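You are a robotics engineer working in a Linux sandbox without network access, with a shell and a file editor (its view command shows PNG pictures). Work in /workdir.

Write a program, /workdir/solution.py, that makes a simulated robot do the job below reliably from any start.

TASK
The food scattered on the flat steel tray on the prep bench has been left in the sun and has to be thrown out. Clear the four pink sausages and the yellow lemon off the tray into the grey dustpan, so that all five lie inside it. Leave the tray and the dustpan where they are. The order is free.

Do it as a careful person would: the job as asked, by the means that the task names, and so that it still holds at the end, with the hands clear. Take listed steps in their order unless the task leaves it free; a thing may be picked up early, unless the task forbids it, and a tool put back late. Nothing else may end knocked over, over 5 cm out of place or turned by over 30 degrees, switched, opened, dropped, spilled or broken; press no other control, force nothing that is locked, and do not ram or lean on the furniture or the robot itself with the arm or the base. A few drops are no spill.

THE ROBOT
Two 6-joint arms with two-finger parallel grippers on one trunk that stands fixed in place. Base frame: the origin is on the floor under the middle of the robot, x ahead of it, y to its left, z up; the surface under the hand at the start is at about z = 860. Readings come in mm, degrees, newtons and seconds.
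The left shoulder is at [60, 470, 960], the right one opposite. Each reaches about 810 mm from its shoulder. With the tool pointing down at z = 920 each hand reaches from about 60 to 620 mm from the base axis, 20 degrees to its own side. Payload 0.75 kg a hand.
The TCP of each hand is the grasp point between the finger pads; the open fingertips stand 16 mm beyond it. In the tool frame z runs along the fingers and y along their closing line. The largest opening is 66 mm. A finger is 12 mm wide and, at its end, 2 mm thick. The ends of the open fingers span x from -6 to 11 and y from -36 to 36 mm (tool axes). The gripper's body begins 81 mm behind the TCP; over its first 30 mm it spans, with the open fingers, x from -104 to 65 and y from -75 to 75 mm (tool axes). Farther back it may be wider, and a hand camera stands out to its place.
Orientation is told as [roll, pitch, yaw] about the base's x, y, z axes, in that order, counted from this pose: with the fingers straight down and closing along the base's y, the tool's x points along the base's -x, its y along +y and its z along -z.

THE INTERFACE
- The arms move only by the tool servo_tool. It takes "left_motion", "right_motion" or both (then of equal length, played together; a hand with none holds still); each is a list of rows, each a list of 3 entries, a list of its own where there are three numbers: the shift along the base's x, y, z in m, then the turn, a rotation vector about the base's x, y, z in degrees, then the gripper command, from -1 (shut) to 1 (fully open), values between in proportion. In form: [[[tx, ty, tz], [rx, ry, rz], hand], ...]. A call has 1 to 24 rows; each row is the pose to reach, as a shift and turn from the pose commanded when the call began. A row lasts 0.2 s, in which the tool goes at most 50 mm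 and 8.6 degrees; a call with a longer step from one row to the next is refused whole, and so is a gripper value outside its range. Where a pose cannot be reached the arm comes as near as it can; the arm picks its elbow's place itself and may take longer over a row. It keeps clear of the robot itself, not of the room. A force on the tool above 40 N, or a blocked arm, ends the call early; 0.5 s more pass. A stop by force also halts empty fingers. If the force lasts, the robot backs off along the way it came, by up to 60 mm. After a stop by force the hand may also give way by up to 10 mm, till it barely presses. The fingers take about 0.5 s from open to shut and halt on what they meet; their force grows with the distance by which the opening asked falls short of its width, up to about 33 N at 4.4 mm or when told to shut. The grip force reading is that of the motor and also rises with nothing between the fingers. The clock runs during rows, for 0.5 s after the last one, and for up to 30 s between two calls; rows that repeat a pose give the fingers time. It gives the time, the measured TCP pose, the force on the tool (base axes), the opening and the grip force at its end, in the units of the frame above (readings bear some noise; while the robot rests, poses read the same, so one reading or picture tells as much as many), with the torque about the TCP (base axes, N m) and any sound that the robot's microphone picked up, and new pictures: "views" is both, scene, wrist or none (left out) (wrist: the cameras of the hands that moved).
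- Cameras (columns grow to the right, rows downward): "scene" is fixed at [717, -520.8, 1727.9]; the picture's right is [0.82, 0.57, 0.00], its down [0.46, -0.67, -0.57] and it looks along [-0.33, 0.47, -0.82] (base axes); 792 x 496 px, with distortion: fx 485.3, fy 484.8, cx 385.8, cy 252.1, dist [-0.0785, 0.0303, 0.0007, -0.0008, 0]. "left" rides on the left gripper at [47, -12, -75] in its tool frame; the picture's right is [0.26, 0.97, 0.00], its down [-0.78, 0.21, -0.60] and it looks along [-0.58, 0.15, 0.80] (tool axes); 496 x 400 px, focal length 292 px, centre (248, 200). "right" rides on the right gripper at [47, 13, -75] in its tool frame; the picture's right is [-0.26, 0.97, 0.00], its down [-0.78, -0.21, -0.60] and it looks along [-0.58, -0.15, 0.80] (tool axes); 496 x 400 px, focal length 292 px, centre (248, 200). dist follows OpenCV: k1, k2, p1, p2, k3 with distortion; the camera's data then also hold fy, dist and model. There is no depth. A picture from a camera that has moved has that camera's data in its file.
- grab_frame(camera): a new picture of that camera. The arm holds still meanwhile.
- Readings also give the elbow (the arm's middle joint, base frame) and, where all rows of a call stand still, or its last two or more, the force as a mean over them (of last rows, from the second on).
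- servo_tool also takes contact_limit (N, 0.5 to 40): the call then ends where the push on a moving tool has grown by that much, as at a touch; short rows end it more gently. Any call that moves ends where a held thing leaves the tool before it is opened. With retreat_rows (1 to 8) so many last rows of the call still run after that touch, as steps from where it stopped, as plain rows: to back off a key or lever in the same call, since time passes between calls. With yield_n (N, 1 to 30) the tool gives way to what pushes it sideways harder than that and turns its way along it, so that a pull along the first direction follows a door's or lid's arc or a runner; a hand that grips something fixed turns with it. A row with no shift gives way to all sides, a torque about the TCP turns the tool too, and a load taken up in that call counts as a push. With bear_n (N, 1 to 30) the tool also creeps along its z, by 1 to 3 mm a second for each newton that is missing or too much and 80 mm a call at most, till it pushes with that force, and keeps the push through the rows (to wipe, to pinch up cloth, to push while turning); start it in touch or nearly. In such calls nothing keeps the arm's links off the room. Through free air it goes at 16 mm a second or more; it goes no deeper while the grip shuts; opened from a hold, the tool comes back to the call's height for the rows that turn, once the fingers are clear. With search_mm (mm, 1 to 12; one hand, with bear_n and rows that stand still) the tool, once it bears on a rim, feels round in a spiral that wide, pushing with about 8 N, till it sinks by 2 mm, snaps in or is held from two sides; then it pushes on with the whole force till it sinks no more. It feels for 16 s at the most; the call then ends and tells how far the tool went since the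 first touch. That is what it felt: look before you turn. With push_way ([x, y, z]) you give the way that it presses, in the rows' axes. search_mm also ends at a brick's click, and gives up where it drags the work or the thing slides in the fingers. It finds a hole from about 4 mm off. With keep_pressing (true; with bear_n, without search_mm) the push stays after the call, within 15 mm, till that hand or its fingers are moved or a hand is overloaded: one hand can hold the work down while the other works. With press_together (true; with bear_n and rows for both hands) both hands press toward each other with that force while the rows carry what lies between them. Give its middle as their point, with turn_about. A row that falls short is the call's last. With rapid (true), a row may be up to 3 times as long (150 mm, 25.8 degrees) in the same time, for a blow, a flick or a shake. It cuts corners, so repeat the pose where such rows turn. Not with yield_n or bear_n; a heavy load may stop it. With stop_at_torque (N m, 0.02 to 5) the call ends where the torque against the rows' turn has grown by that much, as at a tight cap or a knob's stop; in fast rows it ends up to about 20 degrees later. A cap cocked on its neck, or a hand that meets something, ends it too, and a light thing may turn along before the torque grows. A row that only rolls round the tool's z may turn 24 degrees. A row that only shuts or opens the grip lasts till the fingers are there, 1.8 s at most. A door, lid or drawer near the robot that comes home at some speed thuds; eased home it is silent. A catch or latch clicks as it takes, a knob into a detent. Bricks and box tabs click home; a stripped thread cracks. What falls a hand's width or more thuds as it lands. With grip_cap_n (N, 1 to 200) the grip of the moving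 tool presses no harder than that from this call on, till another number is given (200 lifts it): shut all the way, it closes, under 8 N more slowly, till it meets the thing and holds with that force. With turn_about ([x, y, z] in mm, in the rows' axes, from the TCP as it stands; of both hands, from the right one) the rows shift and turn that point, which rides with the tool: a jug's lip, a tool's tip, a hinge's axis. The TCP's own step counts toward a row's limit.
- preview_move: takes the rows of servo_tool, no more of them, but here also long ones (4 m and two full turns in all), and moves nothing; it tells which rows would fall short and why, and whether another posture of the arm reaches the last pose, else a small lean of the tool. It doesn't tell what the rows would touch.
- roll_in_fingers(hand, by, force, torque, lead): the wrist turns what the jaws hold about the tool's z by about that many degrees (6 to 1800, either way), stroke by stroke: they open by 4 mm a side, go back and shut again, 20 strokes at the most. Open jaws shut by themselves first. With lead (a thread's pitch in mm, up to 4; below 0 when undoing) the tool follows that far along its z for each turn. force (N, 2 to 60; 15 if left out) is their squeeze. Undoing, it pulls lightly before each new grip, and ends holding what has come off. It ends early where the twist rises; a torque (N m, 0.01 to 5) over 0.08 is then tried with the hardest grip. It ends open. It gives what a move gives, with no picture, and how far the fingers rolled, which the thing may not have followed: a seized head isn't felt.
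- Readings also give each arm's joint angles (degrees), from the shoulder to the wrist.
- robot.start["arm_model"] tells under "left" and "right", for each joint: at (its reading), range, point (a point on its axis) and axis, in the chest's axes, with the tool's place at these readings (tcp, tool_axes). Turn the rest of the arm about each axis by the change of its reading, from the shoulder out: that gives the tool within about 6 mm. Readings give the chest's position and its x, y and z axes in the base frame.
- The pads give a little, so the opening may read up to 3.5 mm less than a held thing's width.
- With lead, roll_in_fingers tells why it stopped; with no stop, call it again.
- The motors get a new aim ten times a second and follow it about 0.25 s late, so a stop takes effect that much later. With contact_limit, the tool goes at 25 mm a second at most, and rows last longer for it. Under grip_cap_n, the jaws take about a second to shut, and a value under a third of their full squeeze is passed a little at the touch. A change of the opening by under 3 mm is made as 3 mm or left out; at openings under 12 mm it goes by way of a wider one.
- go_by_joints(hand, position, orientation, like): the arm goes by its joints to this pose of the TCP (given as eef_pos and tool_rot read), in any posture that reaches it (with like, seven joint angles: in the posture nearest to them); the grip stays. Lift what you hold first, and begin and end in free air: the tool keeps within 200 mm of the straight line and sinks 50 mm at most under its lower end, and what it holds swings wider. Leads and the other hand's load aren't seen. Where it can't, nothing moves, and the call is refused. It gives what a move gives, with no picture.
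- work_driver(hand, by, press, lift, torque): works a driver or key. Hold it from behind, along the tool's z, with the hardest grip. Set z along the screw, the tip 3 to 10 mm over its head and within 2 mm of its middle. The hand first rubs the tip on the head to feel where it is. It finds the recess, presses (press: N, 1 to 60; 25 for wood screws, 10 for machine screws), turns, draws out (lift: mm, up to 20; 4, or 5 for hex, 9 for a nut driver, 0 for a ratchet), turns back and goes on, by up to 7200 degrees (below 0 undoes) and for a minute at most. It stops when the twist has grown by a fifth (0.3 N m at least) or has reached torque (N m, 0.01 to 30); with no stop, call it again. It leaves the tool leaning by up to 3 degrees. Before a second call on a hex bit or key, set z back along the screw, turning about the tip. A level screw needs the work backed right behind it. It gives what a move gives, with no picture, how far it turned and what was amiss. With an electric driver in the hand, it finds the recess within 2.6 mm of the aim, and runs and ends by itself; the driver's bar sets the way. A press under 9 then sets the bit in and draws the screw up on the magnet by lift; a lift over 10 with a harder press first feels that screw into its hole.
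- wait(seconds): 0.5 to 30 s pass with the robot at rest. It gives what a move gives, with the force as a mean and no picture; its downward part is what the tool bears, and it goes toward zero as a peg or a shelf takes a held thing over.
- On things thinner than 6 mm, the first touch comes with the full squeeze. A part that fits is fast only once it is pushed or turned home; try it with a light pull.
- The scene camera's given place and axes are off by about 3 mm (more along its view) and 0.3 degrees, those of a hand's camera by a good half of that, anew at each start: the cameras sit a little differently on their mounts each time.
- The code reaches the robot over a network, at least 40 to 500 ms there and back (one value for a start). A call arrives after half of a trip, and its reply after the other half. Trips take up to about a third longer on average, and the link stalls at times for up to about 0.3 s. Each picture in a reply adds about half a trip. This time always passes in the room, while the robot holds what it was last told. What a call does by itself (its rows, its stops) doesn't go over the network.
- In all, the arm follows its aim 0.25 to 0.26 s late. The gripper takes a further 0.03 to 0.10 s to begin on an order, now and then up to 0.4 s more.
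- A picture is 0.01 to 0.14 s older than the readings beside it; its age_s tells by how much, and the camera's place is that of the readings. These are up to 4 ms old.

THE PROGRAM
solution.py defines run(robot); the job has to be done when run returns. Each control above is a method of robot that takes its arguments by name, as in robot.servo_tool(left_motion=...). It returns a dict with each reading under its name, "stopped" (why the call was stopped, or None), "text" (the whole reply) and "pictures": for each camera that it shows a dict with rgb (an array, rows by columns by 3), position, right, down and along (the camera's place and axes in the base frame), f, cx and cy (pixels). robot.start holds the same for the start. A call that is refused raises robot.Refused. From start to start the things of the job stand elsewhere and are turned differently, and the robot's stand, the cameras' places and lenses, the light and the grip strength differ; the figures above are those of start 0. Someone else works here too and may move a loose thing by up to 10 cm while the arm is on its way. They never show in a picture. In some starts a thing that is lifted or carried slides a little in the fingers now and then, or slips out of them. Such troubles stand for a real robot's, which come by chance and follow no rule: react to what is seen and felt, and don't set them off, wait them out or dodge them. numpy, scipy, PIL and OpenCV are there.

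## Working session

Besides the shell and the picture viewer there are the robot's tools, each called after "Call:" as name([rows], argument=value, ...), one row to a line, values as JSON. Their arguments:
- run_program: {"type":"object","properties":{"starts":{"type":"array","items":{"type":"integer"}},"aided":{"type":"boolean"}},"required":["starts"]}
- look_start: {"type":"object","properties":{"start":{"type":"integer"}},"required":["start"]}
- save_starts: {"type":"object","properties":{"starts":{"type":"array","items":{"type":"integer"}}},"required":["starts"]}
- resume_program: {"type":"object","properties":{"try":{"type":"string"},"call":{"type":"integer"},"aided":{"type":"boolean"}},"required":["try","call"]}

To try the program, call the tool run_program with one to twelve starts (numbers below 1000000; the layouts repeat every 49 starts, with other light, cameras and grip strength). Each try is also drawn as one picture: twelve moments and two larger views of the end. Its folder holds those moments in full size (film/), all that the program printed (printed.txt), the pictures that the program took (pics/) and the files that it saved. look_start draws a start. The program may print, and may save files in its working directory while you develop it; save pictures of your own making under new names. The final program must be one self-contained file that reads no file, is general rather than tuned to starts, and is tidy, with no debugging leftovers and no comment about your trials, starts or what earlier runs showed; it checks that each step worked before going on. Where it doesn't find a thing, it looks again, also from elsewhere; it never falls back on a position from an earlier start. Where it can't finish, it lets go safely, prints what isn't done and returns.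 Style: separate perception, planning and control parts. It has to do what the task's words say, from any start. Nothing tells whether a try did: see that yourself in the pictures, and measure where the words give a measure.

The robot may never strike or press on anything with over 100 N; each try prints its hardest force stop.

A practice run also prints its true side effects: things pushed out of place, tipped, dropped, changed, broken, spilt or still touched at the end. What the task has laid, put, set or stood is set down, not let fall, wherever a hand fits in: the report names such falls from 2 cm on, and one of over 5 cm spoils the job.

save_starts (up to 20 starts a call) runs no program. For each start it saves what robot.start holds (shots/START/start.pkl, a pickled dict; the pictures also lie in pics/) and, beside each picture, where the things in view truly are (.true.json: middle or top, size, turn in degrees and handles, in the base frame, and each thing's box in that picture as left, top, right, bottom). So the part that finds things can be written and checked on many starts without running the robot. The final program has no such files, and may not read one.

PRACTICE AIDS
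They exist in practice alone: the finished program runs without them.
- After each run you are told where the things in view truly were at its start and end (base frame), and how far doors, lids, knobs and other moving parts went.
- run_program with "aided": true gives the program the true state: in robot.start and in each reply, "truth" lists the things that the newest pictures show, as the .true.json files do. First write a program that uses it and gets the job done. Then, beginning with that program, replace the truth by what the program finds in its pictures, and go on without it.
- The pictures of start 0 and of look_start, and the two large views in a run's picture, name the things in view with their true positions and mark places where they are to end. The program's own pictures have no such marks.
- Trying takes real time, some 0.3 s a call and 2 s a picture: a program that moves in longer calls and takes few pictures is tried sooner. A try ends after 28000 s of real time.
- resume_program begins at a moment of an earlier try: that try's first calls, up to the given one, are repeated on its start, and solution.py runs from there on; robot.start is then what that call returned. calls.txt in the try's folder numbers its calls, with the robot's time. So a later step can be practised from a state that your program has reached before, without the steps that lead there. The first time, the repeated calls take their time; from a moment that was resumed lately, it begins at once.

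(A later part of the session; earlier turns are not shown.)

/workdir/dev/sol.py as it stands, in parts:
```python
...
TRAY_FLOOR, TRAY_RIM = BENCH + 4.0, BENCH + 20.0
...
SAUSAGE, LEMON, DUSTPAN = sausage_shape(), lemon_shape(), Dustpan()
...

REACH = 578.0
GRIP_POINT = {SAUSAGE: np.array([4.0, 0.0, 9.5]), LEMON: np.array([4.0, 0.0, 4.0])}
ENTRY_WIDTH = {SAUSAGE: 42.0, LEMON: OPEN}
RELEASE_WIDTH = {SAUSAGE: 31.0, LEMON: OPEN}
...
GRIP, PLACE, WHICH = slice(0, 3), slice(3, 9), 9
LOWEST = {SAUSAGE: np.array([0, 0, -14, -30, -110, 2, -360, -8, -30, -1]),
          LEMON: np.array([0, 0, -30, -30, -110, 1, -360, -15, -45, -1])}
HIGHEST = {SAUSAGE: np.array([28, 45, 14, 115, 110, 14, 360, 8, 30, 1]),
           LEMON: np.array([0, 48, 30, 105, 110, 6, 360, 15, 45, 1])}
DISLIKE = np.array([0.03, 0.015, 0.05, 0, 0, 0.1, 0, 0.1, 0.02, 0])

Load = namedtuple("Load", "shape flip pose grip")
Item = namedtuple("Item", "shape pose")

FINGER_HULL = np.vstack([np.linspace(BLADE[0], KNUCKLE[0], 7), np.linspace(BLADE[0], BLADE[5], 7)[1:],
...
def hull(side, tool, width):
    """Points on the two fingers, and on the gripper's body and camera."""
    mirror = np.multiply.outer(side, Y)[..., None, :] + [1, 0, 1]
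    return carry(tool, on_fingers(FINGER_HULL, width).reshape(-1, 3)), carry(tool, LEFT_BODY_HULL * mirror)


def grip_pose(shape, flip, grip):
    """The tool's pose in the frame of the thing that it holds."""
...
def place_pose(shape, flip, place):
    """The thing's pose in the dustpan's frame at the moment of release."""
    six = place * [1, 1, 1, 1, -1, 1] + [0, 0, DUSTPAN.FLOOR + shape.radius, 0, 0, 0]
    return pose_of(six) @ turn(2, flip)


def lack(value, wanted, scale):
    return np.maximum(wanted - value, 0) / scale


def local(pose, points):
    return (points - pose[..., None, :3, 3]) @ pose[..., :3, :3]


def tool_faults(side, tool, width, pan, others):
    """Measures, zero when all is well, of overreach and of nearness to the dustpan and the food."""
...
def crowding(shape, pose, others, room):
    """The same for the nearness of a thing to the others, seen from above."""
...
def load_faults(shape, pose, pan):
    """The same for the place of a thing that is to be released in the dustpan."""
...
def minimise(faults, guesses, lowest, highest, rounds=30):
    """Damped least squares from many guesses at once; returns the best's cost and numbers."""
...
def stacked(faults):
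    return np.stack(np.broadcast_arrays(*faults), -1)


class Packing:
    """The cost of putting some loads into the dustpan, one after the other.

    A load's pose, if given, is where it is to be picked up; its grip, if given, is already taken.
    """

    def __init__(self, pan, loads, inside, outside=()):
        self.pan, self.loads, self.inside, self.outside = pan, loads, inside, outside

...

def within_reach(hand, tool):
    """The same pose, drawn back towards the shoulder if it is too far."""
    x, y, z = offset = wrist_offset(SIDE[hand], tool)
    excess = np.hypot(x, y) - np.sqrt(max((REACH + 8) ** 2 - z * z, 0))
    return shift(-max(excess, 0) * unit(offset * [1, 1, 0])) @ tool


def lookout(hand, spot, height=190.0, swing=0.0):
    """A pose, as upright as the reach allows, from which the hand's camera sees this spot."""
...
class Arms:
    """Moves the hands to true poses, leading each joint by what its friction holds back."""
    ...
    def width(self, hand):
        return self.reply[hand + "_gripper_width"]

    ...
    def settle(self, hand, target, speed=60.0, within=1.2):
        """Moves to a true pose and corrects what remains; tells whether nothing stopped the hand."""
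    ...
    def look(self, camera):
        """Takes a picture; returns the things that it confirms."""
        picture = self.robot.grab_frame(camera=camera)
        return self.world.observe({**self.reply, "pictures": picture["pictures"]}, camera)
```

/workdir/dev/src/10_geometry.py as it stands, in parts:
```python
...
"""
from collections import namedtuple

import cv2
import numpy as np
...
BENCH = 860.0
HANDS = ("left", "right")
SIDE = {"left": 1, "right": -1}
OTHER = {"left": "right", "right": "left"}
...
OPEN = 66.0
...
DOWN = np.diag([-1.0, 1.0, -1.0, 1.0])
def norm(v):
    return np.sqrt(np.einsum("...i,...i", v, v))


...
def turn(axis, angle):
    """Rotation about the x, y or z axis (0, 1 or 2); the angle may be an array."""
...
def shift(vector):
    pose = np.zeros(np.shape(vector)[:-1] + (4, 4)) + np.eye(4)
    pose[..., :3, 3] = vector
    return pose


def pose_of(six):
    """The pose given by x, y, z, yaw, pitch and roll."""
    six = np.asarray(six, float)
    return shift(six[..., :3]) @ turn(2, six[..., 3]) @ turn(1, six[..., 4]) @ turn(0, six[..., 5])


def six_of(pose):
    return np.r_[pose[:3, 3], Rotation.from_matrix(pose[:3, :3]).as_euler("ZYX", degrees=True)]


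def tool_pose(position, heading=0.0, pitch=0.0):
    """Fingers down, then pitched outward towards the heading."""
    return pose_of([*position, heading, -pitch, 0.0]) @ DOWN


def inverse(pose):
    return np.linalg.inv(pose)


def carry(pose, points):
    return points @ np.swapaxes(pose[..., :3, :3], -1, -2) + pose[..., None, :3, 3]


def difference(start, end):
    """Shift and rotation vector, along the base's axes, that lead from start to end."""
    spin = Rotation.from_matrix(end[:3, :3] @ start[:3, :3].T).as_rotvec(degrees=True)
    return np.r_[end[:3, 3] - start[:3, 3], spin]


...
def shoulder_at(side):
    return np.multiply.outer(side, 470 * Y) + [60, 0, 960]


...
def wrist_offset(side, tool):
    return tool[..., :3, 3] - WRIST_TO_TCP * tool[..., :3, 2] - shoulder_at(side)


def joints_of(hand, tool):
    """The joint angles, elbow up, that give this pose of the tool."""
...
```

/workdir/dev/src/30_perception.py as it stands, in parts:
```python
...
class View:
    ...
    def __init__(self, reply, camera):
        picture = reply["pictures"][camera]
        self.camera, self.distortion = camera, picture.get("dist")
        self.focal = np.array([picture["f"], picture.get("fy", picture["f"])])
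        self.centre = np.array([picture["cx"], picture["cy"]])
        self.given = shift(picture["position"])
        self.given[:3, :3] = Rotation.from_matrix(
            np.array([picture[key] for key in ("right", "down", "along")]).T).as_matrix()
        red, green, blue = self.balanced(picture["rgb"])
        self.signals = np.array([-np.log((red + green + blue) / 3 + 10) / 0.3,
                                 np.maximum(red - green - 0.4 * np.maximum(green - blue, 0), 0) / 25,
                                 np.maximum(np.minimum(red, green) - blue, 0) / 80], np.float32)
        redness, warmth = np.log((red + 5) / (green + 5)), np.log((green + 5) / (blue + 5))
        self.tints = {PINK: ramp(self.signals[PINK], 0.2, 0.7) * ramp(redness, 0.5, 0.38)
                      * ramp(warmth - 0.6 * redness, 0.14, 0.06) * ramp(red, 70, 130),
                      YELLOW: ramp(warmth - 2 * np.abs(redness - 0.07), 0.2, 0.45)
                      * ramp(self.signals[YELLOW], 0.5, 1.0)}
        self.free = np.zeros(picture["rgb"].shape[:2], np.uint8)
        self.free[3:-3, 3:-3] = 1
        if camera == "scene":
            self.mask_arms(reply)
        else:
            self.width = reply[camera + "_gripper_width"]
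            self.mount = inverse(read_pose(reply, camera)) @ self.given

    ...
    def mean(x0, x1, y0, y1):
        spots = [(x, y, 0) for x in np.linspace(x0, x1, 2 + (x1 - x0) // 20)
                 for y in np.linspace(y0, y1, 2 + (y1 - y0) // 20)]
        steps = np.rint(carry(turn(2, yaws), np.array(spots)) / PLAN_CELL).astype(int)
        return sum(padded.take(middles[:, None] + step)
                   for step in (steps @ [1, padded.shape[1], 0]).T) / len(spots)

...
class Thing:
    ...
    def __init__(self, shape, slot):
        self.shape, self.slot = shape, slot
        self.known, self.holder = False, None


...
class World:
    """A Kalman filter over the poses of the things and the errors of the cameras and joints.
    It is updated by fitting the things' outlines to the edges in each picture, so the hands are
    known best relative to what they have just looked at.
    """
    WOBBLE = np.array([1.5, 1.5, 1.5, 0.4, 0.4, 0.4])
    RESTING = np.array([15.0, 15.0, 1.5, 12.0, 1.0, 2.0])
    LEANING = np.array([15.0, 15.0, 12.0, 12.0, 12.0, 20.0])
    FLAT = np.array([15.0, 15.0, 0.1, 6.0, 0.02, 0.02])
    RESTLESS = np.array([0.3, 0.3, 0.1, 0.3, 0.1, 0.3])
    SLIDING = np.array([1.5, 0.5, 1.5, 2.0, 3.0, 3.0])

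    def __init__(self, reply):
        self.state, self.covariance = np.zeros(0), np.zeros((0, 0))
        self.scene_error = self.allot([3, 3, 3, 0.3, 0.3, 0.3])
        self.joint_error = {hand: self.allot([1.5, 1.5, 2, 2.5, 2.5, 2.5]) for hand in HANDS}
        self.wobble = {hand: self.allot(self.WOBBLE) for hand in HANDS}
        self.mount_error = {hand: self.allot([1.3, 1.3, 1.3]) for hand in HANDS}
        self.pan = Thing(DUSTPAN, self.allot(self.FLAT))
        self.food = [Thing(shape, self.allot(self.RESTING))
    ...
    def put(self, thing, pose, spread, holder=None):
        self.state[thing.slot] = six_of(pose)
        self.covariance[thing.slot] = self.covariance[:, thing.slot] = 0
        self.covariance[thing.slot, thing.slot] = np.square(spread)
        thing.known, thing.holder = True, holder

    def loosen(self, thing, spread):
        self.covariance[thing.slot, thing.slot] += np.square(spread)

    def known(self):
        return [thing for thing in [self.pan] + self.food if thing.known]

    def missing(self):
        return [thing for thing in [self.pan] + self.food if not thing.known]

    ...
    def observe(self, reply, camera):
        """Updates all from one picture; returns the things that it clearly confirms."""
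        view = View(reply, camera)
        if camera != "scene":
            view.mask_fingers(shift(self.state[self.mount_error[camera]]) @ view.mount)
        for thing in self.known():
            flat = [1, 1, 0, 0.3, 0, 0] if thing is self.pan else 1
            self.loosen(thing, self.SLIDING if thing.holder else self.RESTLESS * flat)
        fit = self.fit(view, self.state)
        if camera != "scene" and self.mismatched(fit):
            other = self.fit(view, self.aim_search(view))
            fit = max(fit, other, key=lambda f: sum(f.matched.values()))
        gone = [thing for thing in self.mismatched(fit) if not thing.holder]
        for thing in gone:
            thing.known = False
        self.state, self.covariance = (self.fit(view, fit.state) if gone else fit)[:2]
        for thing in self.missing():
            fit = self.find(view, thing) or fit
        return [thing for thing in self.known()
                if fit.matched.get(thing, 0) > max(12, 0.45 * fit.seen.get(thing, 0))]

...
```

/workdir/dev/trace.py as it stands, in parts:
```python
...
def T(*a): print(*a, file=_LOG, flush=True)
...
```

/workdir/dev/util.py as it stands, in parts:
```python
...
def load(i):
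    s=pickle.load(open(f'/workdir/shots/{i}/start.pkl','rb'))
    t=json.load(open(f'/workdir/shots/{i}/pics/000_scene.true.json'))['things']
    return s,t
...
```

```bash
cd /workdir/dev; python - <<'EOF'
p='src/40_planning.py'; s=open(p).read()
a=s.index('class Packing:'); b=s.index('def within_reach')
new='''def cost_of(faults):
    return norm(stacked(faults)) ** 2


class Packing:
    """The cost of putting some loads into the dustpan, one after the other.

    The first may be bound to a side, and to a grip already taken or to the faults of taking one.
    """

    def __init__(self, pan, inside, loads, side=None, grip=None, pick=None):
        self.pan, self.inside, self.loads = pan, inside, loads
        self.side, self.grip, self.pick = side, grip, pick
        self.lowest, self.highest = (np.array([table[load.shape] for load in loads])
                                     for table in (LOWEST, HIGHEST))
        if side:
            self.lowest[0, WHICH] = self.highest[0, WHICH] = side

    def faults(self, numbers):
        faults, others = [], list(self.inside)
        for index, (shape, flip) in enumerate(self.loads):
            move = np.split(numbers, len(self.loads), -1)[index]
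            grip = grip_pose(shape, flip, move[..., GRIP])
            if index == 0:
                faults += self.pick(grip) if self.pick else []
                grip = grip if self.grip is None else self.grip
            pose = self.pan @ place_pose(shape, flip, move[..., PLACE])
            faults += tool_faults(np.sign(move[..., WHICH]), pose @ grip, RELEASE_WIDTH[shape],
                                  self.pan, others)
            faults += load_faults(shape, pose, self.pan) + crowding(shape, pose, others, 6)
            faults += list(np.moveaxis(move * DISLIKE, -1, 0)[DISLIKE > 0])
            others.append(Item(shape, pose))
        return stacked(faults)

    def guess(self, random):
        """Loads at random places, the far ones first, each roughly pointing away from its arm."""
        shoulders = {side: local(self.pan, shoulder_at([side]))[0, :2] for side in (-1, 1)}
        spots = random.uniform([-15, -80], [105, 80], (len(self.loads), 2))
        spans = {side: norm(spots - shoulder) for side, shoulder in shoulders.items()}
        sides = np.sign(spans[-1] - spans[1] + random.normal(0, 60) + random.normal(0, 30, len(spots)))
        far = np.where(sides > 0, spans[1], spans[-1]) + random.normal(0, 50, len(spots))
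        swing, moves = random.uniform(-50, 50), []
        for index in np.argsort(-far):
            side = self.side if self.side and not moves else sides[index]
            x, y = spots[index] - shoulders[side]
            moves += [[15, 35, 0, *spots[index], 6, np.degrees(np.arctan2(y, x)) + swing, 0, 0, side]]
        return np.array(moves)

    def varied(self, moves, random):
        """The same moves with one drawn anew, and perhaps with two of them swapped."""
        moves, (one, other, drawn) = moves.copy(), random.integers(len(moves), size=3)
        moves[one] = self.guess(random)[drawn]
        if self.loads[one].shape is self.loads[other].shape and random.random() < 0.5:
            moves[[one, other]] = moves[[other, one]]
        return moves

    def solve(self, guesses):
        cost, numbers = minimise(self.faults, np.reshape(guesses, (len(guesses), -1)),
                                 self.lowest.ravel(), self.highest.ravel())
        return cost, numbers.reshape(len(self.loads), -1)

    def search(self, moves, random, effort):
        """Improves on the given moves, for up to so many rounds while they are poor."""
        cost, moves = self.solve([moves])
        for done in range(effort):
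            if cost < (1 + done / 2) * len(moves):
                break
            fresh = [self.guess(random) for _ in range(48 if done % 3 == 0 else 0)]
            cost, moves = self.solve([moves, *fresh, *(self.varied(moves, random) for _ in range(30))])
        return cost, moves


def level(pose):
    return pose_of(six_of(pose) * [1, 1, 1, 1, 1, 0])


def resting(shape, pose, floor):
    x, y, _, yaw, _, _ = six_of(pose)
    return pose_of([x, y, floor + shape.radius, yaw, 0, 0])


def forward_flip(pose):
    return 0 if pose[0, 0] > 0 else 180


class Planner:
    """Chooses which thing to move next, with which hand and grip, and where to put it.

    A thing that the hand best placed for the dustpan can't take is first moved to a stand: one of
    the places on the tray where food has been seen lying.
    """
    RELAY_COST = 5.0

    def __init__(self, world):
        self.world, self.random = world, np.random.default_rng(0)
        self.moves, self.stands = np.zeros((0, 10)), {}

    def is_inside(self, thing):
        world, shape = self.world, thing.shape
        if not (thing.known and world.pan.known) or thing.holder:
            return False
        x, y, z = local(world.pose(world.pan), carry(world.pose(thing), shape.core)).T
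        return (x.min() > DUSTPAN.BACK and x.max() + shape.radius < DUSTPAN.LIP + 14
                and np.abs(y).max() < DUSTPAN.HALF - DUSTPAN.WALL and z.max() < DUSTPAN.TOP)

    def outside(self):
        """The food still to be moved, sausages first."""
        things = [thing for thing in self.world.food if thing.known and not self.is_inside(thing)]
        return sorted(things, key=lambda thing: thing.shape is LEMON)

    def items(self, things):
        return [Item(thing.shape, self.world.pose(thing)) for thing in things]

    def others(self, thing):
        return self.items(other for other in self.world.food if other.known and other is not thing)

    def pick_faults(self, hand, thing, tool):
        """Faults of the tool's pose at a grasp and just before it."""
        pan, others = self.world.pose(self.world.pan), self.others(thing)
        twist, bend, roll = np.moveaxis(joints_of(hand, tool)[..., 3:], -1, 0)
        faults = [lack(bend, 20, 4), lack(116, bend, 2), lack(130, np.abs(twist), 4),
                  lack(160, np.abs(roll), 4)]
        for pose in (tool, tool @ shift(-30 * Z)):
            faults += tool_faults(SIDE[hand], pose, ENTRY_WIDTH[thing.shape], pan, others)
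        return faults

    def packing(self, first, flip, **bonds):
        """The packing of this thing and then of the others, and the moves last found for it."""
        world = self.world
        loads = [Load(first.shape, flip)] + [Load(thing.shape, forward_flip(world.pose(thing)))
                                             for thing in self.outside() if thing is not first]
        packing = Packing(world.pose(world.pan), self.items(filter(self.is_inside, world.food)),
                          loads, **bonds)
        enough = len(self.moves) >= len(loads)
        return packing, self.moves[-len(loads):] if enough else packing.guess(self.random)

    def next_step(self):
        world, outside = self.world, self.outside()
        for thing in outside:
            pose = world.pose(thing)
            self.stands.setdefault(thing, pose @ turn(2, forward_flip(pose)))
        packing, moves = self.packing(outside[0], forward_flip(world.pose(outside[0])))
        least, self.moves = packing.search(moves, self.random, 6)
        main = "left" if self.moves[0, WHICH] > 0 else "right"
        choices = [(thing, flip) for thing in outside if thing.shape is outside[0].shape
                   for flip in (0, 180)]
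        options = [self.direct(main, choices)]
        if options[0][0] > least + self.RELAY_COST:
            cost, step = self.relay(main, choices)
            options += [self.direct(OTHER[main], choices),
                        (least + self.RELAY_COST + cost, step, self.moves)]
        _, step, self.moves = min(options, key=lambda option: option[0])
        return step

    def direct(self, hand, choices):
        """The cost, step and moves if this hand takes the thing handiest to it into the dustpan."""
        def trouble(choice):
            tool = level(self.world.pose(choice[0])) @ grip_pose(choice[0].shape, choice[1], self.moves[0, GRIP])
            return cost_of(self.pick_faults(hand, choice[0], tool)) + norm(wrist_offset(SIDE[hand], tool)) / 100

        thing, flip = min(choices, key=trouble)
        pose = level(self.world.pose(thing))
        packing, moves = self.packing(thing, flip, side=SIDE[hand],
                                      pick=lambda grip: self.pick_faults(hand, thing, pose @ grip))
        cost, moves = packing.search(moves, self.random, 1)
        return cost, Step(hand, thing, flip, grip_pose(thing.shape, flip, moves[0, GRIP]), None), moves

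    def relay(self, main, choices):
        """The cost and step of bringing a thing to a stand from which the main hand can take it."""
        options = []
        for (thing, flip), hand, stand in product(choices, HANDS, self.stands.values()):
            shape = thing.shape
            numbers = np.clip(list(product((0, 12), range(0, 41, 10), (-12, 0, 12))),
                              LOWEST[shape][GRIP], HIGHEST[shape][GRIP])
            grips = grip_pose(shape, flip, numbers)
            stand = resting(shape, stand @ turn(2, flip), TRAY_FLOOR)
            costs = norm(numbers * DISLIKE[GRIP]) ** 2 + cost_of(
                self.pick_faults(hand, thing, level(self.world.pose(thing)) @ grips)
                + self.pick_faults(hand, thing, stand @ grips)
                + self.pick_faults(main, thing, stand @ grip_pose(shape, flip, self.moves[0, GRIP]))
                + crowding(shape, stand, self.others(thing), 15))
            options.append((costs.min(), Step(hand, thing, flip, grips[costs.argmin()], stand)))
        return min(options, key=lambda option: option[0])

    def grip_taken(self, step):
        """The grip as seen, less the thing's droop, which is undone as it is set down."""
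        seen, planned = inverse(self.world.tool(step.hand)) @ self.world.pose(step.thing), inverse(step.grip)
        droop = np.degrees(np.arctan2(np.cross(planned[:3, 0], seen[:3, 0])[1],
                                      planned[::2, 0] @ seen[::2, 0]))
        pinch = shift(GRIP_POINT[step.thing.shape])
        return inverse(pinch @ turn(1, -droop) @ inverse(pinch) @ seen)

    def choose_place(self, step, effort):
        """Fits the moves to the grip that has been taken and to what lies in the dustpan."""
        packing, moves = self.packing(step.thing, step.flip, side=SIDE[step.hand],
                                      grip=self.grip_taken(step))
        self.moves = packing.search(moves, self.random, effort)[1]

    def release_pose(self, step):
        if step.stand is not None:
            return shift(2 * Z) @ step.stand @ self.grip_taken(step)
        place = place_pose(step.thing.shape, step.flip, self.moves[0, PLACE])
        return self.world.pose(self.world.pan) @ place @ self.grip_taken(step)

    def raised(self, hand, tool):
        """The same pose, lifted till the hand and what it holds pass over all else."""
        world = self.world
        heights = [points[:, 2].min() for points in hull(SIDE[hand], tool, OPEN)]
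        for thing in world.food:
            if thing.holder == hand:
                pose = tool @ inverse(world.tool(hand)) @ world.pose(thing)
                heights.append(carry(pose, thing.shape.core)[:, 2].min() - thing.shape.radius)
        return within_reach(hand, shift(max(CLEAR_HEIGHT - min(heights), 0) * Z) @ tool)


'''
s=s[:a]+new+s[b:]
s=s.replace('Load = namedtuple("Load", "shape flip pose grip")','Load = namedtuple("Load", "shape flip")')
s=s.replace('Item = namedtuple("Item", "shape pose")','Item = namedtuple("Item", "shape pose")\nStep = namedtuple("Step", "hand thing flip grip stand")')
s=s.replace('REACH = 578.0\n','REACH, CLEAR_HEIGHT = 578.0, BENCH + 76.0\n')
open(p,'w').write(s)
p='src/10_geometry.py'; s=open(p).read()
s=s.replace("from collections import namedtuple\n","from collections import namedtuple\nfrom itertools import product\n")
open(p,'w').write(s)
EOF
cat > src/60_job.py <<'EOF'
# ================================================================ the job

PARKED = {hand: tool_pose([250, 330 * SIDE[hand], 1120]) for hand in HANDS}
SEARCH_SPOTS = [(380, -110), (380, 110), (620, 110), (620, -110),
                (560, -330), (300, -330), (300, 300), (520, 300)]
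HELD_WIDTH = {SAUSAGE: (17.0, 30.0), LEMON: (46.0, 63.0)}
GRIP_FORCE = 6.0
MOST_STEPS = 22


def nearer_hand(spot):
    return "left" if spot[1] > 0 else "right"


class Job:
    def __init__(self, robot):
        self.world = World(robot.start)
        self.arms, self.planner = Arms(robot, self.world), Planner(self.world)
        self.active, self.last_seen = set(HANDS), {}
        for camera in ("scene",) + HANDS:
            self.world.observe(robot.start, camera)

    # ---- getting about

    def rise(self, hand):
        tool = self.world.tool(hand)
        clear = self.planner.raised(hand, tool)
        return clear[2, 3] < tool[2, 3] + 8 or self.arms.move(hand, [clear], 80)

    def travel(self, hand, target, speed=170.0):
        """Goes to a pose in free air, with the other hand out of the way."""
        self.park(OTHER[hand])
        self.active.add(hand)
        return any(self.rise(hand) and self.arms.move(hand, [target], speed) for _ in range(2))

    def park(self, hand):
        if hand in self.active and self.rise(hand):
            self.arms.opening[hand] = OPEN
            if self.arms.move(hand, [PARKED[hand]], 200):
                self.active.remove(hand)

    # ---- looking

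    def view(self, spot, hand=None, swing=0.0):
        """Looks at a spot from above; returns the things that the picture confirms."""
        hand = hand or nearer_hand(spot)
        self.travel(hand, lookout(hand, np.asarray(spot), swing=swing))
        return self.arms.look(hand)

    def overview(self):
        for hand in HANDS:
            self.park(hand)
        return self.arms.look("scene")

    def pan_middle(self):
        return (self.world.pose(self.world.pan) @ shift(40 * X))[:3, 3]

    def search(self):
        """Looks for what is missing: where it was last seen, from afar, and then all over."""
        world = self.world
        for thing in world.missing():
            if not thing.known and thing.last_spot is not None:
                self.view(thing.last_spot)
        if world.missing():
            self.overview()
        for swing, spot in product((0, 25), SEARCH_SPOTS):
            if world.missing():
                self.view(spot, swing=swing * SIDE[nearer_hand(spot)])

    def survey(self):
        """Finds everything and has a closer look at it."""
        self.search()
        food = [self.world.pose(thing)[:3, 3] for thing in self.world.food if thing.known]
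        if food and self.world.pan.known:
            hand = nearer_hand(self.pan_middle())
            self.view(np.mean(food, 0), hand)
            self.view(self.pan_middle(), hand)

    def inspect(self):
        """Tells whether new pictures show all the food in the dustpan."""
        seen = set()
        for hand in sorted(HANDS, key=lambda hand: hand not in self.active):
            if not seen.issuperset(self.world.food):
                seen.update(self.view(self.pan_middle(), hand))
        if not seen.issuperset(self.world.food):
            seen.update(self.overview())
        for thing in set(self.world.food) - seen:
            self.world.forget(thing)
        return all(map(self.planner.is_inside, self.world.food))

    # ---- handling

    def holds(self, step):
        least, most = HELD_WIDTH[step.thing.shape]
        return least < self.arms.width(step.hand) < most

    def approach(self, step):
        """Brings the fingers round a thing, looking on the way; gives up if it has been moved."""
        world, arms, hand, thing = self.world, self.arms, step.hand, step.thing
        planned = world.pose(thing)

        def short_of_it(distance):
            return level(world.pose(thing)) @ step.grip @ shift(-distance * Z)

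        if not self.travel(hand, self.planner.raised(hand, short_of_it(70))):
            return False
        arms.opening[hand] = ENTRY_WIDTH[thing.shape]
        for distance in (45, 22, 0, 0):
            world.loosen(thing, World.NUDGED)
            arms.look(hand)
            change = difference(planned, level(world.pose(thing)))
            if not thing.known or norm(change[:2]) > 12 or abs(change[5]) > 15:
                return False
            if not arms.settle(hand, short_of_it(distance), within=1.5 + distance / 10):
                return False
        return True

    def pick(self, step):
        """Grasps and lifts a thing; tells whether the hand holds it."""
        world, arms, hand, thing = self.world, self.arms, step.hand, step.thing
        if self.approach(step):
            arms.grip(hand, 0, grip_cap_n=GRIP_FORCE)
            if self.holds(step):
                world.grasp(thing, hand)
                arms.look(hand)
                return True
            arms.grip(hand, ENTRY_WIDTH[thing.shape])
            world.forget(thing)
        self.withdraw(hand)
        return False

    def withdraw(self, hand):
        self.rise(hand)
        self.arms.opening[hand] = OPEN

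    def lower(self, step):
        """Carries the held thing to its place, looking on the way; tells whether it got there."""
        world, arms, planner, hand = self.world, self.arms, self.planner, step.hand
        for stage in ("lifted", "above"):
            if not (self.rise(hand) and self.holds(step)):
                return False
            arms.look(hand)
            if step.stand is None:
                if not world.pan.known:
                    return False
                planner.choose_place(step, 2 if stage == "lifted" else 0)
            planned = planner.release_pose(step)
            if not self.travel(hand, planner.raised(hand, planned), 110):
                return False
        for height in (30, 8, 0):
            goal = planner.release_pose(step)
            if norm(difference(planned, goal)[:3]) > 10 or not (step.stand is not None or world.pan.known):
                return False
            target = within_reach(hand, shift(height * Z) @ goal) if height else goal
            if not (arms.settle(hand, target, within=1.5 + height / 15) and self.holds(step)):
                return False
            if height:
                arms.look(hand)
        return True

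    def deliver(self, step):
        """Sets the held thing down at its place or, failing that, back where it came from."""
        world, hand, thing = self.world, step.hand, step.thing
        back = step._replace(stand=level(world.pose(thing)))
        for attempt in (step, step, step, back, back):
            if self.lower(attempt) or not self.holds(step):
                break
        held, pose = self.holds(step), world.pose(thing)
        floor = BENCH + DUSTPAN.FLOOR if attempt.stand is None else TRAY_FLOOR
        world.put(thing, resting(thing.shape, pose, floor), World.RELEASED)
        if held:
            self.arms.grip(hand, RELEASE_WIDTH[thing.shape])
        else:
            world.forget(thing)
        self.withdraw(hand)
        if thing not in self.view(pose[:3, 3], hand):
            world.forget(thing)

    # ---- the whole

    def work(self):
        """Tells whether all the food has been seen lying in the dustpan."""
        self.survey()
        for _ in range(MOST_STEPS):
            self.search()
            if not self.world.pan.known:
                return False
            if self.planner.outside():
                step = self.planner.next_step()
                if self.pick(step):
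                    self.deliver(step)
            elif self.world.missing():
                return False
            elif self.inspect():
                return True
        return False

    def finish(self):
        for hand in HANDS:
            self.park(hand)

    def report(self):
        if not self.world.pan.known:
            return "Not done: the dustpan wasn't found."
        left = [thing.shape.name + ("" if thing.known else " (not found)")
                for thing in self.world.food if not self.planner.is_inside(thing)]
        return "Not done. Not seen in the dustpan: " + ", ".join(left)


def run(robot):
    job = Job(robot)
    done = job.work()
    job.finish()
    print("All four sausages and the lemon lie in the dustpan." if done else job.report())
EOF
python - <<'EOF'
p='/workdir/dev/src/30_perception.py'; s=open(p).read()
s=s.replace('''        self.known, self.holder = False, None
''','''        self.known, self.holder, self.last_spot = False, None, None
''')
s=s.replace('''    SLIDING = np.array([1.5, 0.5, 1.5, 2.0, 3.0, 3.0])
''','''    NUDGED = np.array([2.0, 2.0, 0.3, 2.0, 0.3, 0.3])
    GRASPED = np.array([3.0, 2.0, 3.0, 4.0, 6.0, 6.0])
    SLIDING = np.array([1.5, 0.5, 1.5, 2.0, 3.0, 3.0])
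    RELEASED = np.array([6.0, 6.0, 2.0, 6.0, 2.0, 3.0])
''')
s=s.replace('''    def loosen(self, thing, spread):''','''    def grasp(self, thing, hand):
        self.put(thing, inverse(self.tool(hand) @ DOWN) @ self.pose(thing), self.GRASPED, hand)

    def forget(self, thing):
        thing.known, thing.last_spot = False, self.pose(thing)[:3, 3] if thing.known else thing.last_spot

    def loosen(self, thing, spread):''')
s=s.replace('''        for thing in gone:
            thing.known = False
''','''        for thing in gone:
            self.forget(thing)
''')
open(p,'w').write(s)
EOF
cat >> trace.py <<'EOF'
_ns = Planner.next_step
def _next_step(p):
    t0 = _tm.process_time(); s = _ns(p)
    T("STEP", s.hand, s.thing.shape.name, p.world.food.index(s.thing), s.flip, 'at', six_of(p.world.pose(s.thing)), 'relay to ' + str(six_of(s.stand)) if s.stand is not None else '', f"cpu={_tm.process_time()-t0:.0f}")
    T("   ", str(p.moves).replace("\n", "\n    "))
    return s
Planner.next_step = _next_step
_se = Packing.search
def _search(pk, *a):
    c, m = _se(pk, *a); T(f"   search n={len(m)} side={pk.side} cost={c:.1f} worst={pk.faults(m.ravel()).max():.1f}", m[0]); return c, m
Packing.search = _search
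def _wrap(cls, name):
    f = getattr(cls, name)
    def g(self, *a, **k):
        T(name.upper()); r = f(self, *a, **k); T(name.upper(), '->', r); return r
    setattr(cls, name, g)
for _n in ('approach', 'lower', 'inspect'): _wrap(Job, _n)
_ob2 = World.observe
def _observe2(w, reply, cam):
    out = _ob2(w, reply, cam)
    for t in w.food:
        if t.holder: T("     inhand", w.state[t.slot])
    tr = reply.get('truth')
    if tr:
        s = []
        for t in w.known():
            six = six_of(w.pose(t)); c = [x for x in tr if x['name'] == t.shape.name]
            if c:
                x = min(c, key=lambda x: norm(x['centre'] - six[:3]))
                d = six[:3] - x['centre'] - [0, 0, -32 * (t is w.pan)] - 3 * (t.shape is LEMON) * w.pose(t)[:3, 0]
                if norm(d) < 35: s.append(f"{([w.pan]+w.food).index(t)}:{d[0]:.0f},{d[1]:.0f},{d[2]:.0f},{(six[3]-x.get('yaw',0)+90)%180-90:.0f}")
        T("     vs truth", *s)
    return out
World.observe = _observe2
def _look(a, camera):
    p = a.robot.grab_frame(camera=camera)
    return a.world.observe({**a.reply, "pictures": p["pictures"], "truth": p.get("truth")}, camera)
Arms.look = _look
EOF
./build.sh trace.py; python -c "import sol"; python -m pyflakes sol.py 2>/dev/null
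```

```text
(no output)
```

Call:
run_program(starts=[8], aided=true)

```text
start 8: the program ran to its end; ended at 947 s after 693 calls; force stops 0; side effects: none; picture: runs/010_start8/film.png
truly, at the start (base frame, mm): lemon middle [340.0, -65.0, 892.0], turned 0.0 degrees; dustpan middle [660.0, -93.0, 892.0], turned -86.0 degrees; sausage middle [350.0, -190.0, 876.0], turned 2.0 degrees; sausage middle [360.0, -130.0, 876.0], turned -2.0 degrees; sausage middle [345.0, -5.0, 876.0], turned 2.0 degrees; sausage middle [350.0, 50.0, 876.0], turned 0.0 degrees; steel tray middle [350.0, -70.0, 870.0], turned -90.0 degrees; potato middle [370.0, 230.0, 886.0], turned 0.0 degrees
truly, at the end (base frame, mm): lemon middle [340.0, -65.0, 892.0], turned 0.0 degrees; dustpan middle [660.0, -93.0, 892.0], turned -86.0 degrees; sausage middle [711.0, -153.0, 876.0], turned -3.0 degrees; sausage middle [304.0, -173.0, 876.0], turned -3.0 degrees; sausage middle [345.0, -5.0, 876.0], turned 2.0 degrees; sausage middle [710.0, -190.0, 877.0], turned -1.0 degrees; potato middle [370.0, 230.0, 886.0], turned 0.0 degrees; steel tray middle [350.0, -70.0, 870.0], turned -90.0 degrees; serving spoon middle [330.0, 650.0, 871.0], turned -90.0 degrees; berry bowl middle [570.0, 435.0, 894.0], turned -90.0 degrees; middle bench drawer middle [434.0, 370.0, 742.0], slid to 0.0 (shut 0.0, open 360.0)
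truly, parts that move: middle bench drawer slides from 0 (shut) to 360 (open) mm: 0 at the start, 0 to 0 on the way, 0 at the end; dial turns from 0 (shut) to 355 (open) degrees: 0 at the start, 0 to 0 on the way, 0 at the end
Not done: the dustpan wasn't found.
```

```bash
cd /workdir/runs/010_start8; wc -l trace.txt; head -130 trace.txt | cut -c1-200
```

```text
1509 trace.txt
  look 1 scene t=0 cpu=2.4 ++++++ 
     vs truth 0:2,0,0,1 1:4,-6,-4,-5 2:1,-3,-0,-0 3:0,-3,-0,-0 4:1,-3,-0,-0 5:-1,-3,-0,-0
  look 2 left t=0 cpu=0.2 .+++.+ [11.  -3.5 -2.5 -2.   0.5  1.6]
     vs truth 0:0,1,0,1 1:5,-2,-1,-3 2:0,-2,0,-0 3:-2,-2,-0,0 4:-1,-2,-0,-0 5:-4,-2,-1,0
  look 3 right t=0 cpu=0.3 +++++. [ 3.  -6.  -1.8 -2.8 -1.2  4.7]
     vs truth 0:-1,1,-0,0 1:5,-1,-0,-2 2:-1,-1,0,0 3:-2,-1,0,0 4:-1,-1,0,0 5:-4,-1,-0,0
  move l to [ 250.  330. 1120.] err [ 0.2  0.7 10.2 -0.9 -0.6  0.2] F [ 8.7 -9.1  7.3] w 66.1 d 435 
  move r to [ 299.2  -88.6 1050. ] err [-1.7 -0.4 -9.8 -0.6  1.2 -0.1] F [ -9.7 -17.2  -8.6] w 66.1 d 533 
  look 4 right t=7 cpu=0.2 ++++++ [-1.3  0.2  0.8 -0.3  0.   0.1]
     vs truth 0:-2,1,-0,0 1:3,-1,-0,-2 2:-2,-1,-0,0 3:-3,-1,-0,0 4:-2,-1,0,0 5:-4,-1,0,0
  move r to [ 557.7 -157.1 1014.8] err [ 0.7 -0.9 -4.1 -0.2 -0.1  0.2] F [-5.9 -2.7  0.5] w 66.1 d 572 
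  look 5 right t=10 cpu=0.1 +..... [-2.   2.9  0.1  0.2  0.2 -0.1]
     vs truth 0:-3,1,-0,0 1:2,-0,-0,-2 2:-4,-1,-0,0 3:-5,-0,0,0 4:-4,-0,0,-0 5:-6,-0,0,0
   search n=5 side=None cost=2.3 worst=0.6 [13.2 41.9  3.7 63.4 49.1  2.  79.8  0.9  9.9 -1. ]
   search n=5 side=-1 cost=1.9 worst=0.6 [ 9.7 40.5  2.7 64.7 45.4  2.  83.1  0.8 11.6 -1. ]
STEP right sausage 3 0 at [ 345.9 -190.3  876.2    1.9   -0.5   -0. ]  cpu=6
    [[  9.7  40.5   2.7  64.7  45.4   2.   83.1   0.8  11.6  -1. ]
     [  8.5  36.6   2.3 101.2  45.4   2.   84.1   0.7  10.1  -1. ]
     [  8.5  39.9  -0.5  15.2  17.3   2.  115.6   0.9  -4.   -1. ]
     [  6.4  26.    1.7  -1.4 -53.2   2.  104.4   0.1   7.7  -1. ]
     [  0.   24.1   0.   75.  -60.8   1.   70.3   0.    0.   -1. ]]
APPROACH
  move r to [ 287.3 -194.4  955.7] err [ 3.1  4.5 18.7  1.6 -1.9 -0.5] F [ 7.6 12.7 -1.4] w 66.1 d 319 
  look 6 right t=19 cpu=0.2 +.+.+. [ 1.1 -0.6  1.3 -0.3 -0.3 -0.1]
     vs truth 0:-4,1,-0,0 1:1,-0,-0,-2 2:-5,-0,0,0 3:-5,-0,0,0 4:-5,-1,0,0 5:-6,-0,0,0
  move r to [ 302.9 -192.8  919.9] err [-2.  -1.8 -3.7 -0.2  0.2  0.1] F [-0.5  3.3  7.4] w 41.9 d 298 
  look 7 right t=21 cpu=0.2 +.+.+. [ 0.3 -0.2 -0.1  0.  -0.1 -0. ]
     vs truth 0:-5,1,-0,0 1:1,0,-0,-3 2:-5,-0,0,-0 3:-5,-0,0,0 4:-6,-1,0,0 5:-6,-0,0,0
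  move r to [ 316.8 -190.8  902.8] err [-0.6 -3.3 -5.  -0.6  0.5 -0.2] F [ -7.8 -10.6   2.2] w 41.9 d 301 
  move r to [ 316.8 -190.8  902.8] err [-0.2  1.9  3.8  0.2 -0.3  0. ] F [ 0.4 -0.1 -8.4] w 41.9 d 305 
  move r to [ 316.8 -190.8  902.8] err [ 0.7  2.8  1.2  0.4 -0.2  0.2] F [0.3 4.5 6.3] w 41.9 d 304 
  look 8 right t=25 cpu=0.2 +...+. [ 0.  -0.   0.2  0.  -0.1 -0. ]
     vs truth 0:-5,1,-0,0 1:1,0,-0,-3 2:-5,-0,0,-0 3:-5,-0,0,0 4:-6,-1,0,0 5:-6,-0,0,0
  move r to [ 330.7 -188.9  886.2] err [-0.2 -4.4 -2.8 -0.6  0.5 -0.1] F [-8.4 -9.7  2.9] w 41.9 d 304 
  move r to [ 330.7 -188.9  886.2] err [ 0.1 -0.9 -0.8 -0.1  0.1 -0.1] F [ -4.7 -12.1   1.7] w 41.9 d 306 
  look 9 right t=27 cpu=0.2 ....+. [-0.  -0.1  0.3  0.  -0.   0. ]
     vs truth 0:-5,1,-0,0 1:1,0,-0,-3 2:-5,-0,0,-0 3:-5,0,0,0 4:-6,-1,0,0 5:-6,-0,1,0
APPROACH -> True
  grip r 0 {'grip_cap_n': 6.0} -> 24.3 6.0 
  look 10 right t=31 cpu=0.2 ...... [ 0.  -0.   0.1  0.  -0.   0. ]
     inhand [  3.6  -3.2 -16.2  -4.   39.4  -5.6]
     vs truth 0:-5,1,-0,0 1:1,0,-0,-3 2:-5,0,0,-0 3:-5,0,0,0 4:-6,-1,-1,1 5:-6,-0,1,0
LOWER
  move r to [ 331.9 -188.3  959.3] err [ 0.5  2.1 -0.8  0.   0.   0.1] F [  0.7  -0.1 -10.9] w 24.3 d 333 
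  look 11 right t=33 cpu=0.2 ..+.+. [ 0.  -0.4 -0.1 -0.   0.  -0. ]
     inhand [  4.2  -3.2 -16.   -4.4  39.1  -5.5]
     vs truth 0:-5,1,-0,0 1:1,0,-0,-3 2:-5,0,0,0 3:-5,-0,0,0 4:-5,-1,0,0 5:-6,-0,1,0
   search n=5 side=-1 cost=1.7 worst=0.6 [ 6.7 36.9  1.  65.  44.8  2.  83.5  0.2 10.3 -1. ]
  move r to [ 685.9 -155.8  961.5] err [ -2.5  -0.2 -22.4  -0.3   1.5   0.2] F [-30.9 -16.7  -4.6] w 24.3 d 582 
  move r to [ 681.4 -157.1  961.5] err [ 0.6  0.6  3.9  0.3 -0.2  0.4] F [ -3.   -1.2 -10.9] w 24.3 d 586 
  look 12 right t=39 cpu=0.1 +...+. [ 0.2  0.2 -0.4  0.  -0.  -0. ]
     inhand [  3.9  -3.2 -15.7  -4.9  39.5  -5.8]
     vs truth 0:-5,1,-0,0 1:1,0,-0,-3 2:-5,0,0,0 3:-5,0,0,0 4:-4,-1,0,-0 5:-6,0,1,0
   search n=5 side=-1 cost=1.7 worst=0.6 [ 6.4 36.5  0.9 65.  44.7  2.  83.5  0.2 10.1 -1. ]
  move r to [ 686.  -155.8  961.3] err [ 1.   0.2  1.4  0.1 -0.4 -0.4] F [7.2 3.1 6.4] w 24.3 d 586 
  move r to [ 691.3 -152.8  918.6] err [ 0.7 -0.8 -0.1 -0.1  0.   0.1] F [7.8 4.4 6.8] w 24.3 d 582 
  look 13 right t=42 cpu=0.1 +...+. [-0.  -0.3  0.9  0.  -0.   0. ]
     inhand [  3.5  -3.1 -15.8  -5.   39.4  -5.8]
     vs truth 0:-5,1,-0,0 1:1,0,-0,-3 2:-5,-0,0,0 3:-5,-0,0,0 4:-4,-0,0,-0 5:-7,-0,1,0
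  move r to [ 691.5 -153.1  896.9] err [ 0.   0.9  0.7  0.1  0.1 -0.1] F [8.1 3.6 5.4] w 24.3 d 579 
  look 14 right t=44 cpu=0.1 +...+. [-0.1  0.1  0.3  0.   0.   0. ]
     inhand [  3.5  -3.1 -15.7  -4.7  39.2  -6. ]
     vs truth 0:-5,1,-0,0 1:1,-0,-0,-3 2:-5,-0,0,0 3:-6,-0,0,0 4:-5,-1,0,-0 5:-7,-0,1,0
  move r to [ 691.7 -153.1  888.9] err [ 0.5 -0.2 -0.  -0.2 -0.   0.2] F [7.9 4.  5.8] w 24.3 d 578 
LOWER -> True
  grip r 31.0 {} -> 31.3 0.1 
  move r to [ 687.5 -158.1  961.3] err [-1.6 -2.5  1.3  0.  -0.1 -0.3] F [-4.4 -2.4 -9.3] w 31.3 d 583 
  move r to [ 587.4 -179.3 1005.9] err [ 2.8  2.2  8.1  0.9 -0.1  0.4] F [26.7 14.5  5.3] w 66.1 d 570 
  look 15 right t=51 cpu=0.1 +...+. [-0.1  0.4 -0.5  0.1  0.1  0. ]
     vs truth 0:-5,1,-0,0 1:1,-0,-0,-3 2:-5,-0,0,0 3:-6,-0,0,0 4:-6,-0,1,1 5:-7,-0,1,0
   search n=4 side=None cost=1.2 worst=0.6 [  7.5  35.5   2.2 102.2  43.4   2.   85.1   0.6  10.6  -1. ]
   search n=4 side=-1 cost=1.2 worst=0.6 [  7.5  35.5   2.2 102.2  43.4   2.   85.1   0.6  10.6  -1. ]
STEP right sausage 4 0 at [343.4  49.7 876.5   0.2  -0.3  -0. ]  cpu=1
    [[  7.5  35.5   2.2 102.2  43.4   2.   85.1   0.6  10.6  -1. ]
     [  8.2  39.2  -0.3  15.9  15.9   2.  115.7   0.7  -3.1  -1. ]
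     [  5.7  23.6   1.7  -1.3 -53.2   2.  104.5   0.2   8.1  -1. ]
     [  0.   22.    0.2  75.6 -62.4   1.   70.1   0.1   0.3  -1. ]]
APPROACH
  move r to [292.8  48.6 955.8] err [-2.8 -2.7 -3.9 -0.9 -1.2  0.3] F [ -5.  -23.9  -3.1] w 66.1 d 539 
  look 16 right t=55 cpu=0.2 .+.+++ [ 0.3  0.   0.1  0.1 -0.2 -0.1]
     vs truth 0:-5,0,-0,0 1:1,-0,0,-2 2:-5,-1,1,-0 3:-6,-1,0,0 4:-7,-1,2,1 5:-7,-1,1,0
  move r to [306.6  49.4 923.1] err [ 1.1  0.8 -0.3  0.5 -0.  -0.4] F [ -2.8 -13.3   0.4] w 45.2 d 539 
  look 17 right t=58 cpu=0.2 ...+.+ [ 0.  -0.1  0.1 -0.  -0.1 -0. ]
     vs truth 0:-5,0,-0,0 1:1,-0,0,-2 2:-5,-1,1,-0 3:-6,-1,0,0 4:-7,-1,2,1 5:-8,-1,1,0
  move r to [319.5  50.7 904.6] err [-0.  -0.7  0.2 -0.1 -0.1 -0.2] F [ -5.3 -13.6   0.9] w 42.1 d 539 
  look 18 right t=59 cpu=0.2 +....+ [-0.1  0.   0.1 -0.  -0.1 -0. ]
     vs truth 0:-5,0,-0,0 1:1,-0,0,-2 2:-5,-0,1,-0 3:-6,-1,0,0 4:-7,-1,2,1 5:-8,-1,1,0
  move r to [332.6  51.8 886.9] err [-0.2 -0.1 -0.7 -0.2  0.   0.4] F [ -6.6 -15.8   2.8] w 42.1 d 540 
  look 19 right t=61 cpu=0.2 +....+ [ 0.  -0.1  0.1 -0.   0.1 -0. ]
     vs truth 0:-5,0,-0,0 1:1,-0,0,-2 2:-5,-1,1,-0 3:-6,-1,0,0 4:-7,-1,2,1 5:-8,-1,1,0
APPROACH -> True
  grip r 0 {'grip_cap_n': 6.0} -> 24.7 4.5 
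  look 20 right t=64 cpu=0.2 +....+ [ 0.  -0.  -0.1  0.   0.  -0. ]
     inhand [  2.8  -3.4 -14.6  -5.7  34.4  -4.1]
     vs truth 0:-5,0,-0,0 1:1,-0,0,-2 2:-6,-1,1,-0 3:-6,-1,0,0 4:-7,-1,2,1 5:-6,-1,-0,0
LOWER
  move r to [333.3  52.5 959.2] err [-1.   1.   1.7  0.1  0.4  0.1] F [-2.1 -3.1 -9.7] w 24.7 d 559 
  look 21 right t=66 cpu=0.2 +..+.+ [ 0.3 -0.3  0.3 -0.2 -0.   0.1]
     inhand [  2.5  -3.4 -14.4  -5.9  33.5  -3.6]
     vs truth 0:-5,0,-0,0 1:1,-0,0,-2 2:-6,-1,1,-0 3:-6,-1,1,-0 4:-7,-1,2,1 5:-6,-1,-0,0
   search n=4 side=-1 cost=1.1 worst=0.6 [  5.6  32.9   1.  102.5  42.6   2.   85.3   0.2   9.9  -1. ]
  move r to [ 687.7 -194.1  960.5] err [ 0.1 -3.9 -9.2  0.   0.8  0.2] F [-33.  -14.4  -6.9] w 24.7 d 584 
  move r to [ 687.  -198.3  960.4] err [ 0.6  0.5  8.7  0.5 -0.8 -0. ] F [33.8 13.8  2.9] w 24.7 d 586 
  look 22 right t=73 cpu=0.2 +...++ [-0.5  0.4 -0.1 -0.   0.   0.1]
     inhand [  2.8  -3.5 -13.7  -6.4  34.3  -3.5]
     vs truth 0:-5,0,-0,0 1:1,-0,0,-2 2:-6,-1,1,0 3:-6,-2,0,0 4:-7,-1,2,1 5:-4,-0,-1,0
   search n=4 side=-1 cost=1.1 worst=0.6 [  4.3  30.7   0.5 102.8  41.9   2.   85.7   0.4   9.4  -1. ]
  move r to [ 687.4 -194.4  959.8] err [-0.7  1.9 -8.  -0.3  0.5  0.2] F [-23.5 -11.   -2.9] w 24.7 d 586 
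  move r to [ 694.  -191.3  918.8] err [ 1.3 -0.7  1.  -0.   0.1  0.1] F [-6.2 -2.   1.7] w 24.7 d 585 
  look 23 right t=76 cpu=0.2 +...++ [-0.1 -0.1  0.7  0.1 -0.   0. ]
     inhand [  2.6  -3.2 -13.5  -6.2  34.4  -3.2]
     vs truth 0:-5,0,-0,0 1:1,-0,0,-2 2:-6,-1,1,0 3:-6,-2,1,0 4:-7,-1,2,1 5:-6,-1,1,0
  move r to [ 694.2 -191.5  896.7] err [ 0.9 -0.2  2.8  0.3 -0.3 -0.2] F [5.1 1.2 5.8] w 24.7 d 580 
  move r to [ 694.2 -191.5  896.7] err [-0.2 -0.6 -1.  -0.1 -0.1  0.1] F [-14.5  -6.8   0.5] w 24.7 d 579 
  look 24 right t=78 cpu=0.2 +....+ [ 0.  -0.   0.3  0.1  0.  -0. ]
     inhand [  2.3  -3.2 -13.9  -6.2  34.2  -3.6]
     vs truth 0:-5,0,-0,0 1:1,-0,0,-2 2:-6,-1,1,-0 3:-6,-2,1,0 4:-7,-1,2,1 5:-6,0,1,1
  move r to [ 694.2 -191.5  889.2] err [-0.1  0.3 -1.2 -0.1  0.4 -0.2] F [-1.8 -0.3  4.6] w 24.7 d 579 
LOWER -> True
  grip r 31.0 {} -> 30.6 0.1 
  move r to [ 688.  -194.1  959.9] err [ 0.8 -0.7  5.3  0.1 -0.5  0. ] F [-5.9 -1.2 -9.5] w 30.8 d 586 
  move r to [ 585.6 -212.8 1005.9] err [ 2.4  2.7  7.6  0.5 -0.5 -0.2] F [23.1 11.   2.7] w 65.7 d 554 
  look 25 right t=85 cpu=0.2 +...++ [ 0.1  0.3 -0.4  0.1  0.1  0. ]
     vs truth 0:-5,-0,-0,0 1:1,-0,0,-2 2:-6,-1,1,-0 3:-6,-2,1,0 4:-7,-1,2,1 5:-6,-1,0,0
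   search n=3 side=None cost=0.8 worst=0.6 [  7.4  38.6  -0.3  17.1  13.9   2.  115.6   0.8  -2.3  -1. ]
   search n=3 side=-1 cost=0.8 worst=0.6 [  7.1  38.9  -1.3  13.6  11.9   2.  115.1   0.8  -3.7  -1. ]
STEP right sausage 1 180 at [ 354.4 -131.   876.6   -2.    -0.5    0.1]  cpu=1
    [[  7.1  38.9  -1.3  13.6  11.9   2.  115.1   0.8  -3.7  -1. ]
     [  5.4  22.9   1.7  -1.2 -53.2   2.  104.3   0.5   8.9  -1. ]
     [  0.   19.3   0.5  76.6 -65.3   1.   70.3   0.1   1.1  -1. ]]
```

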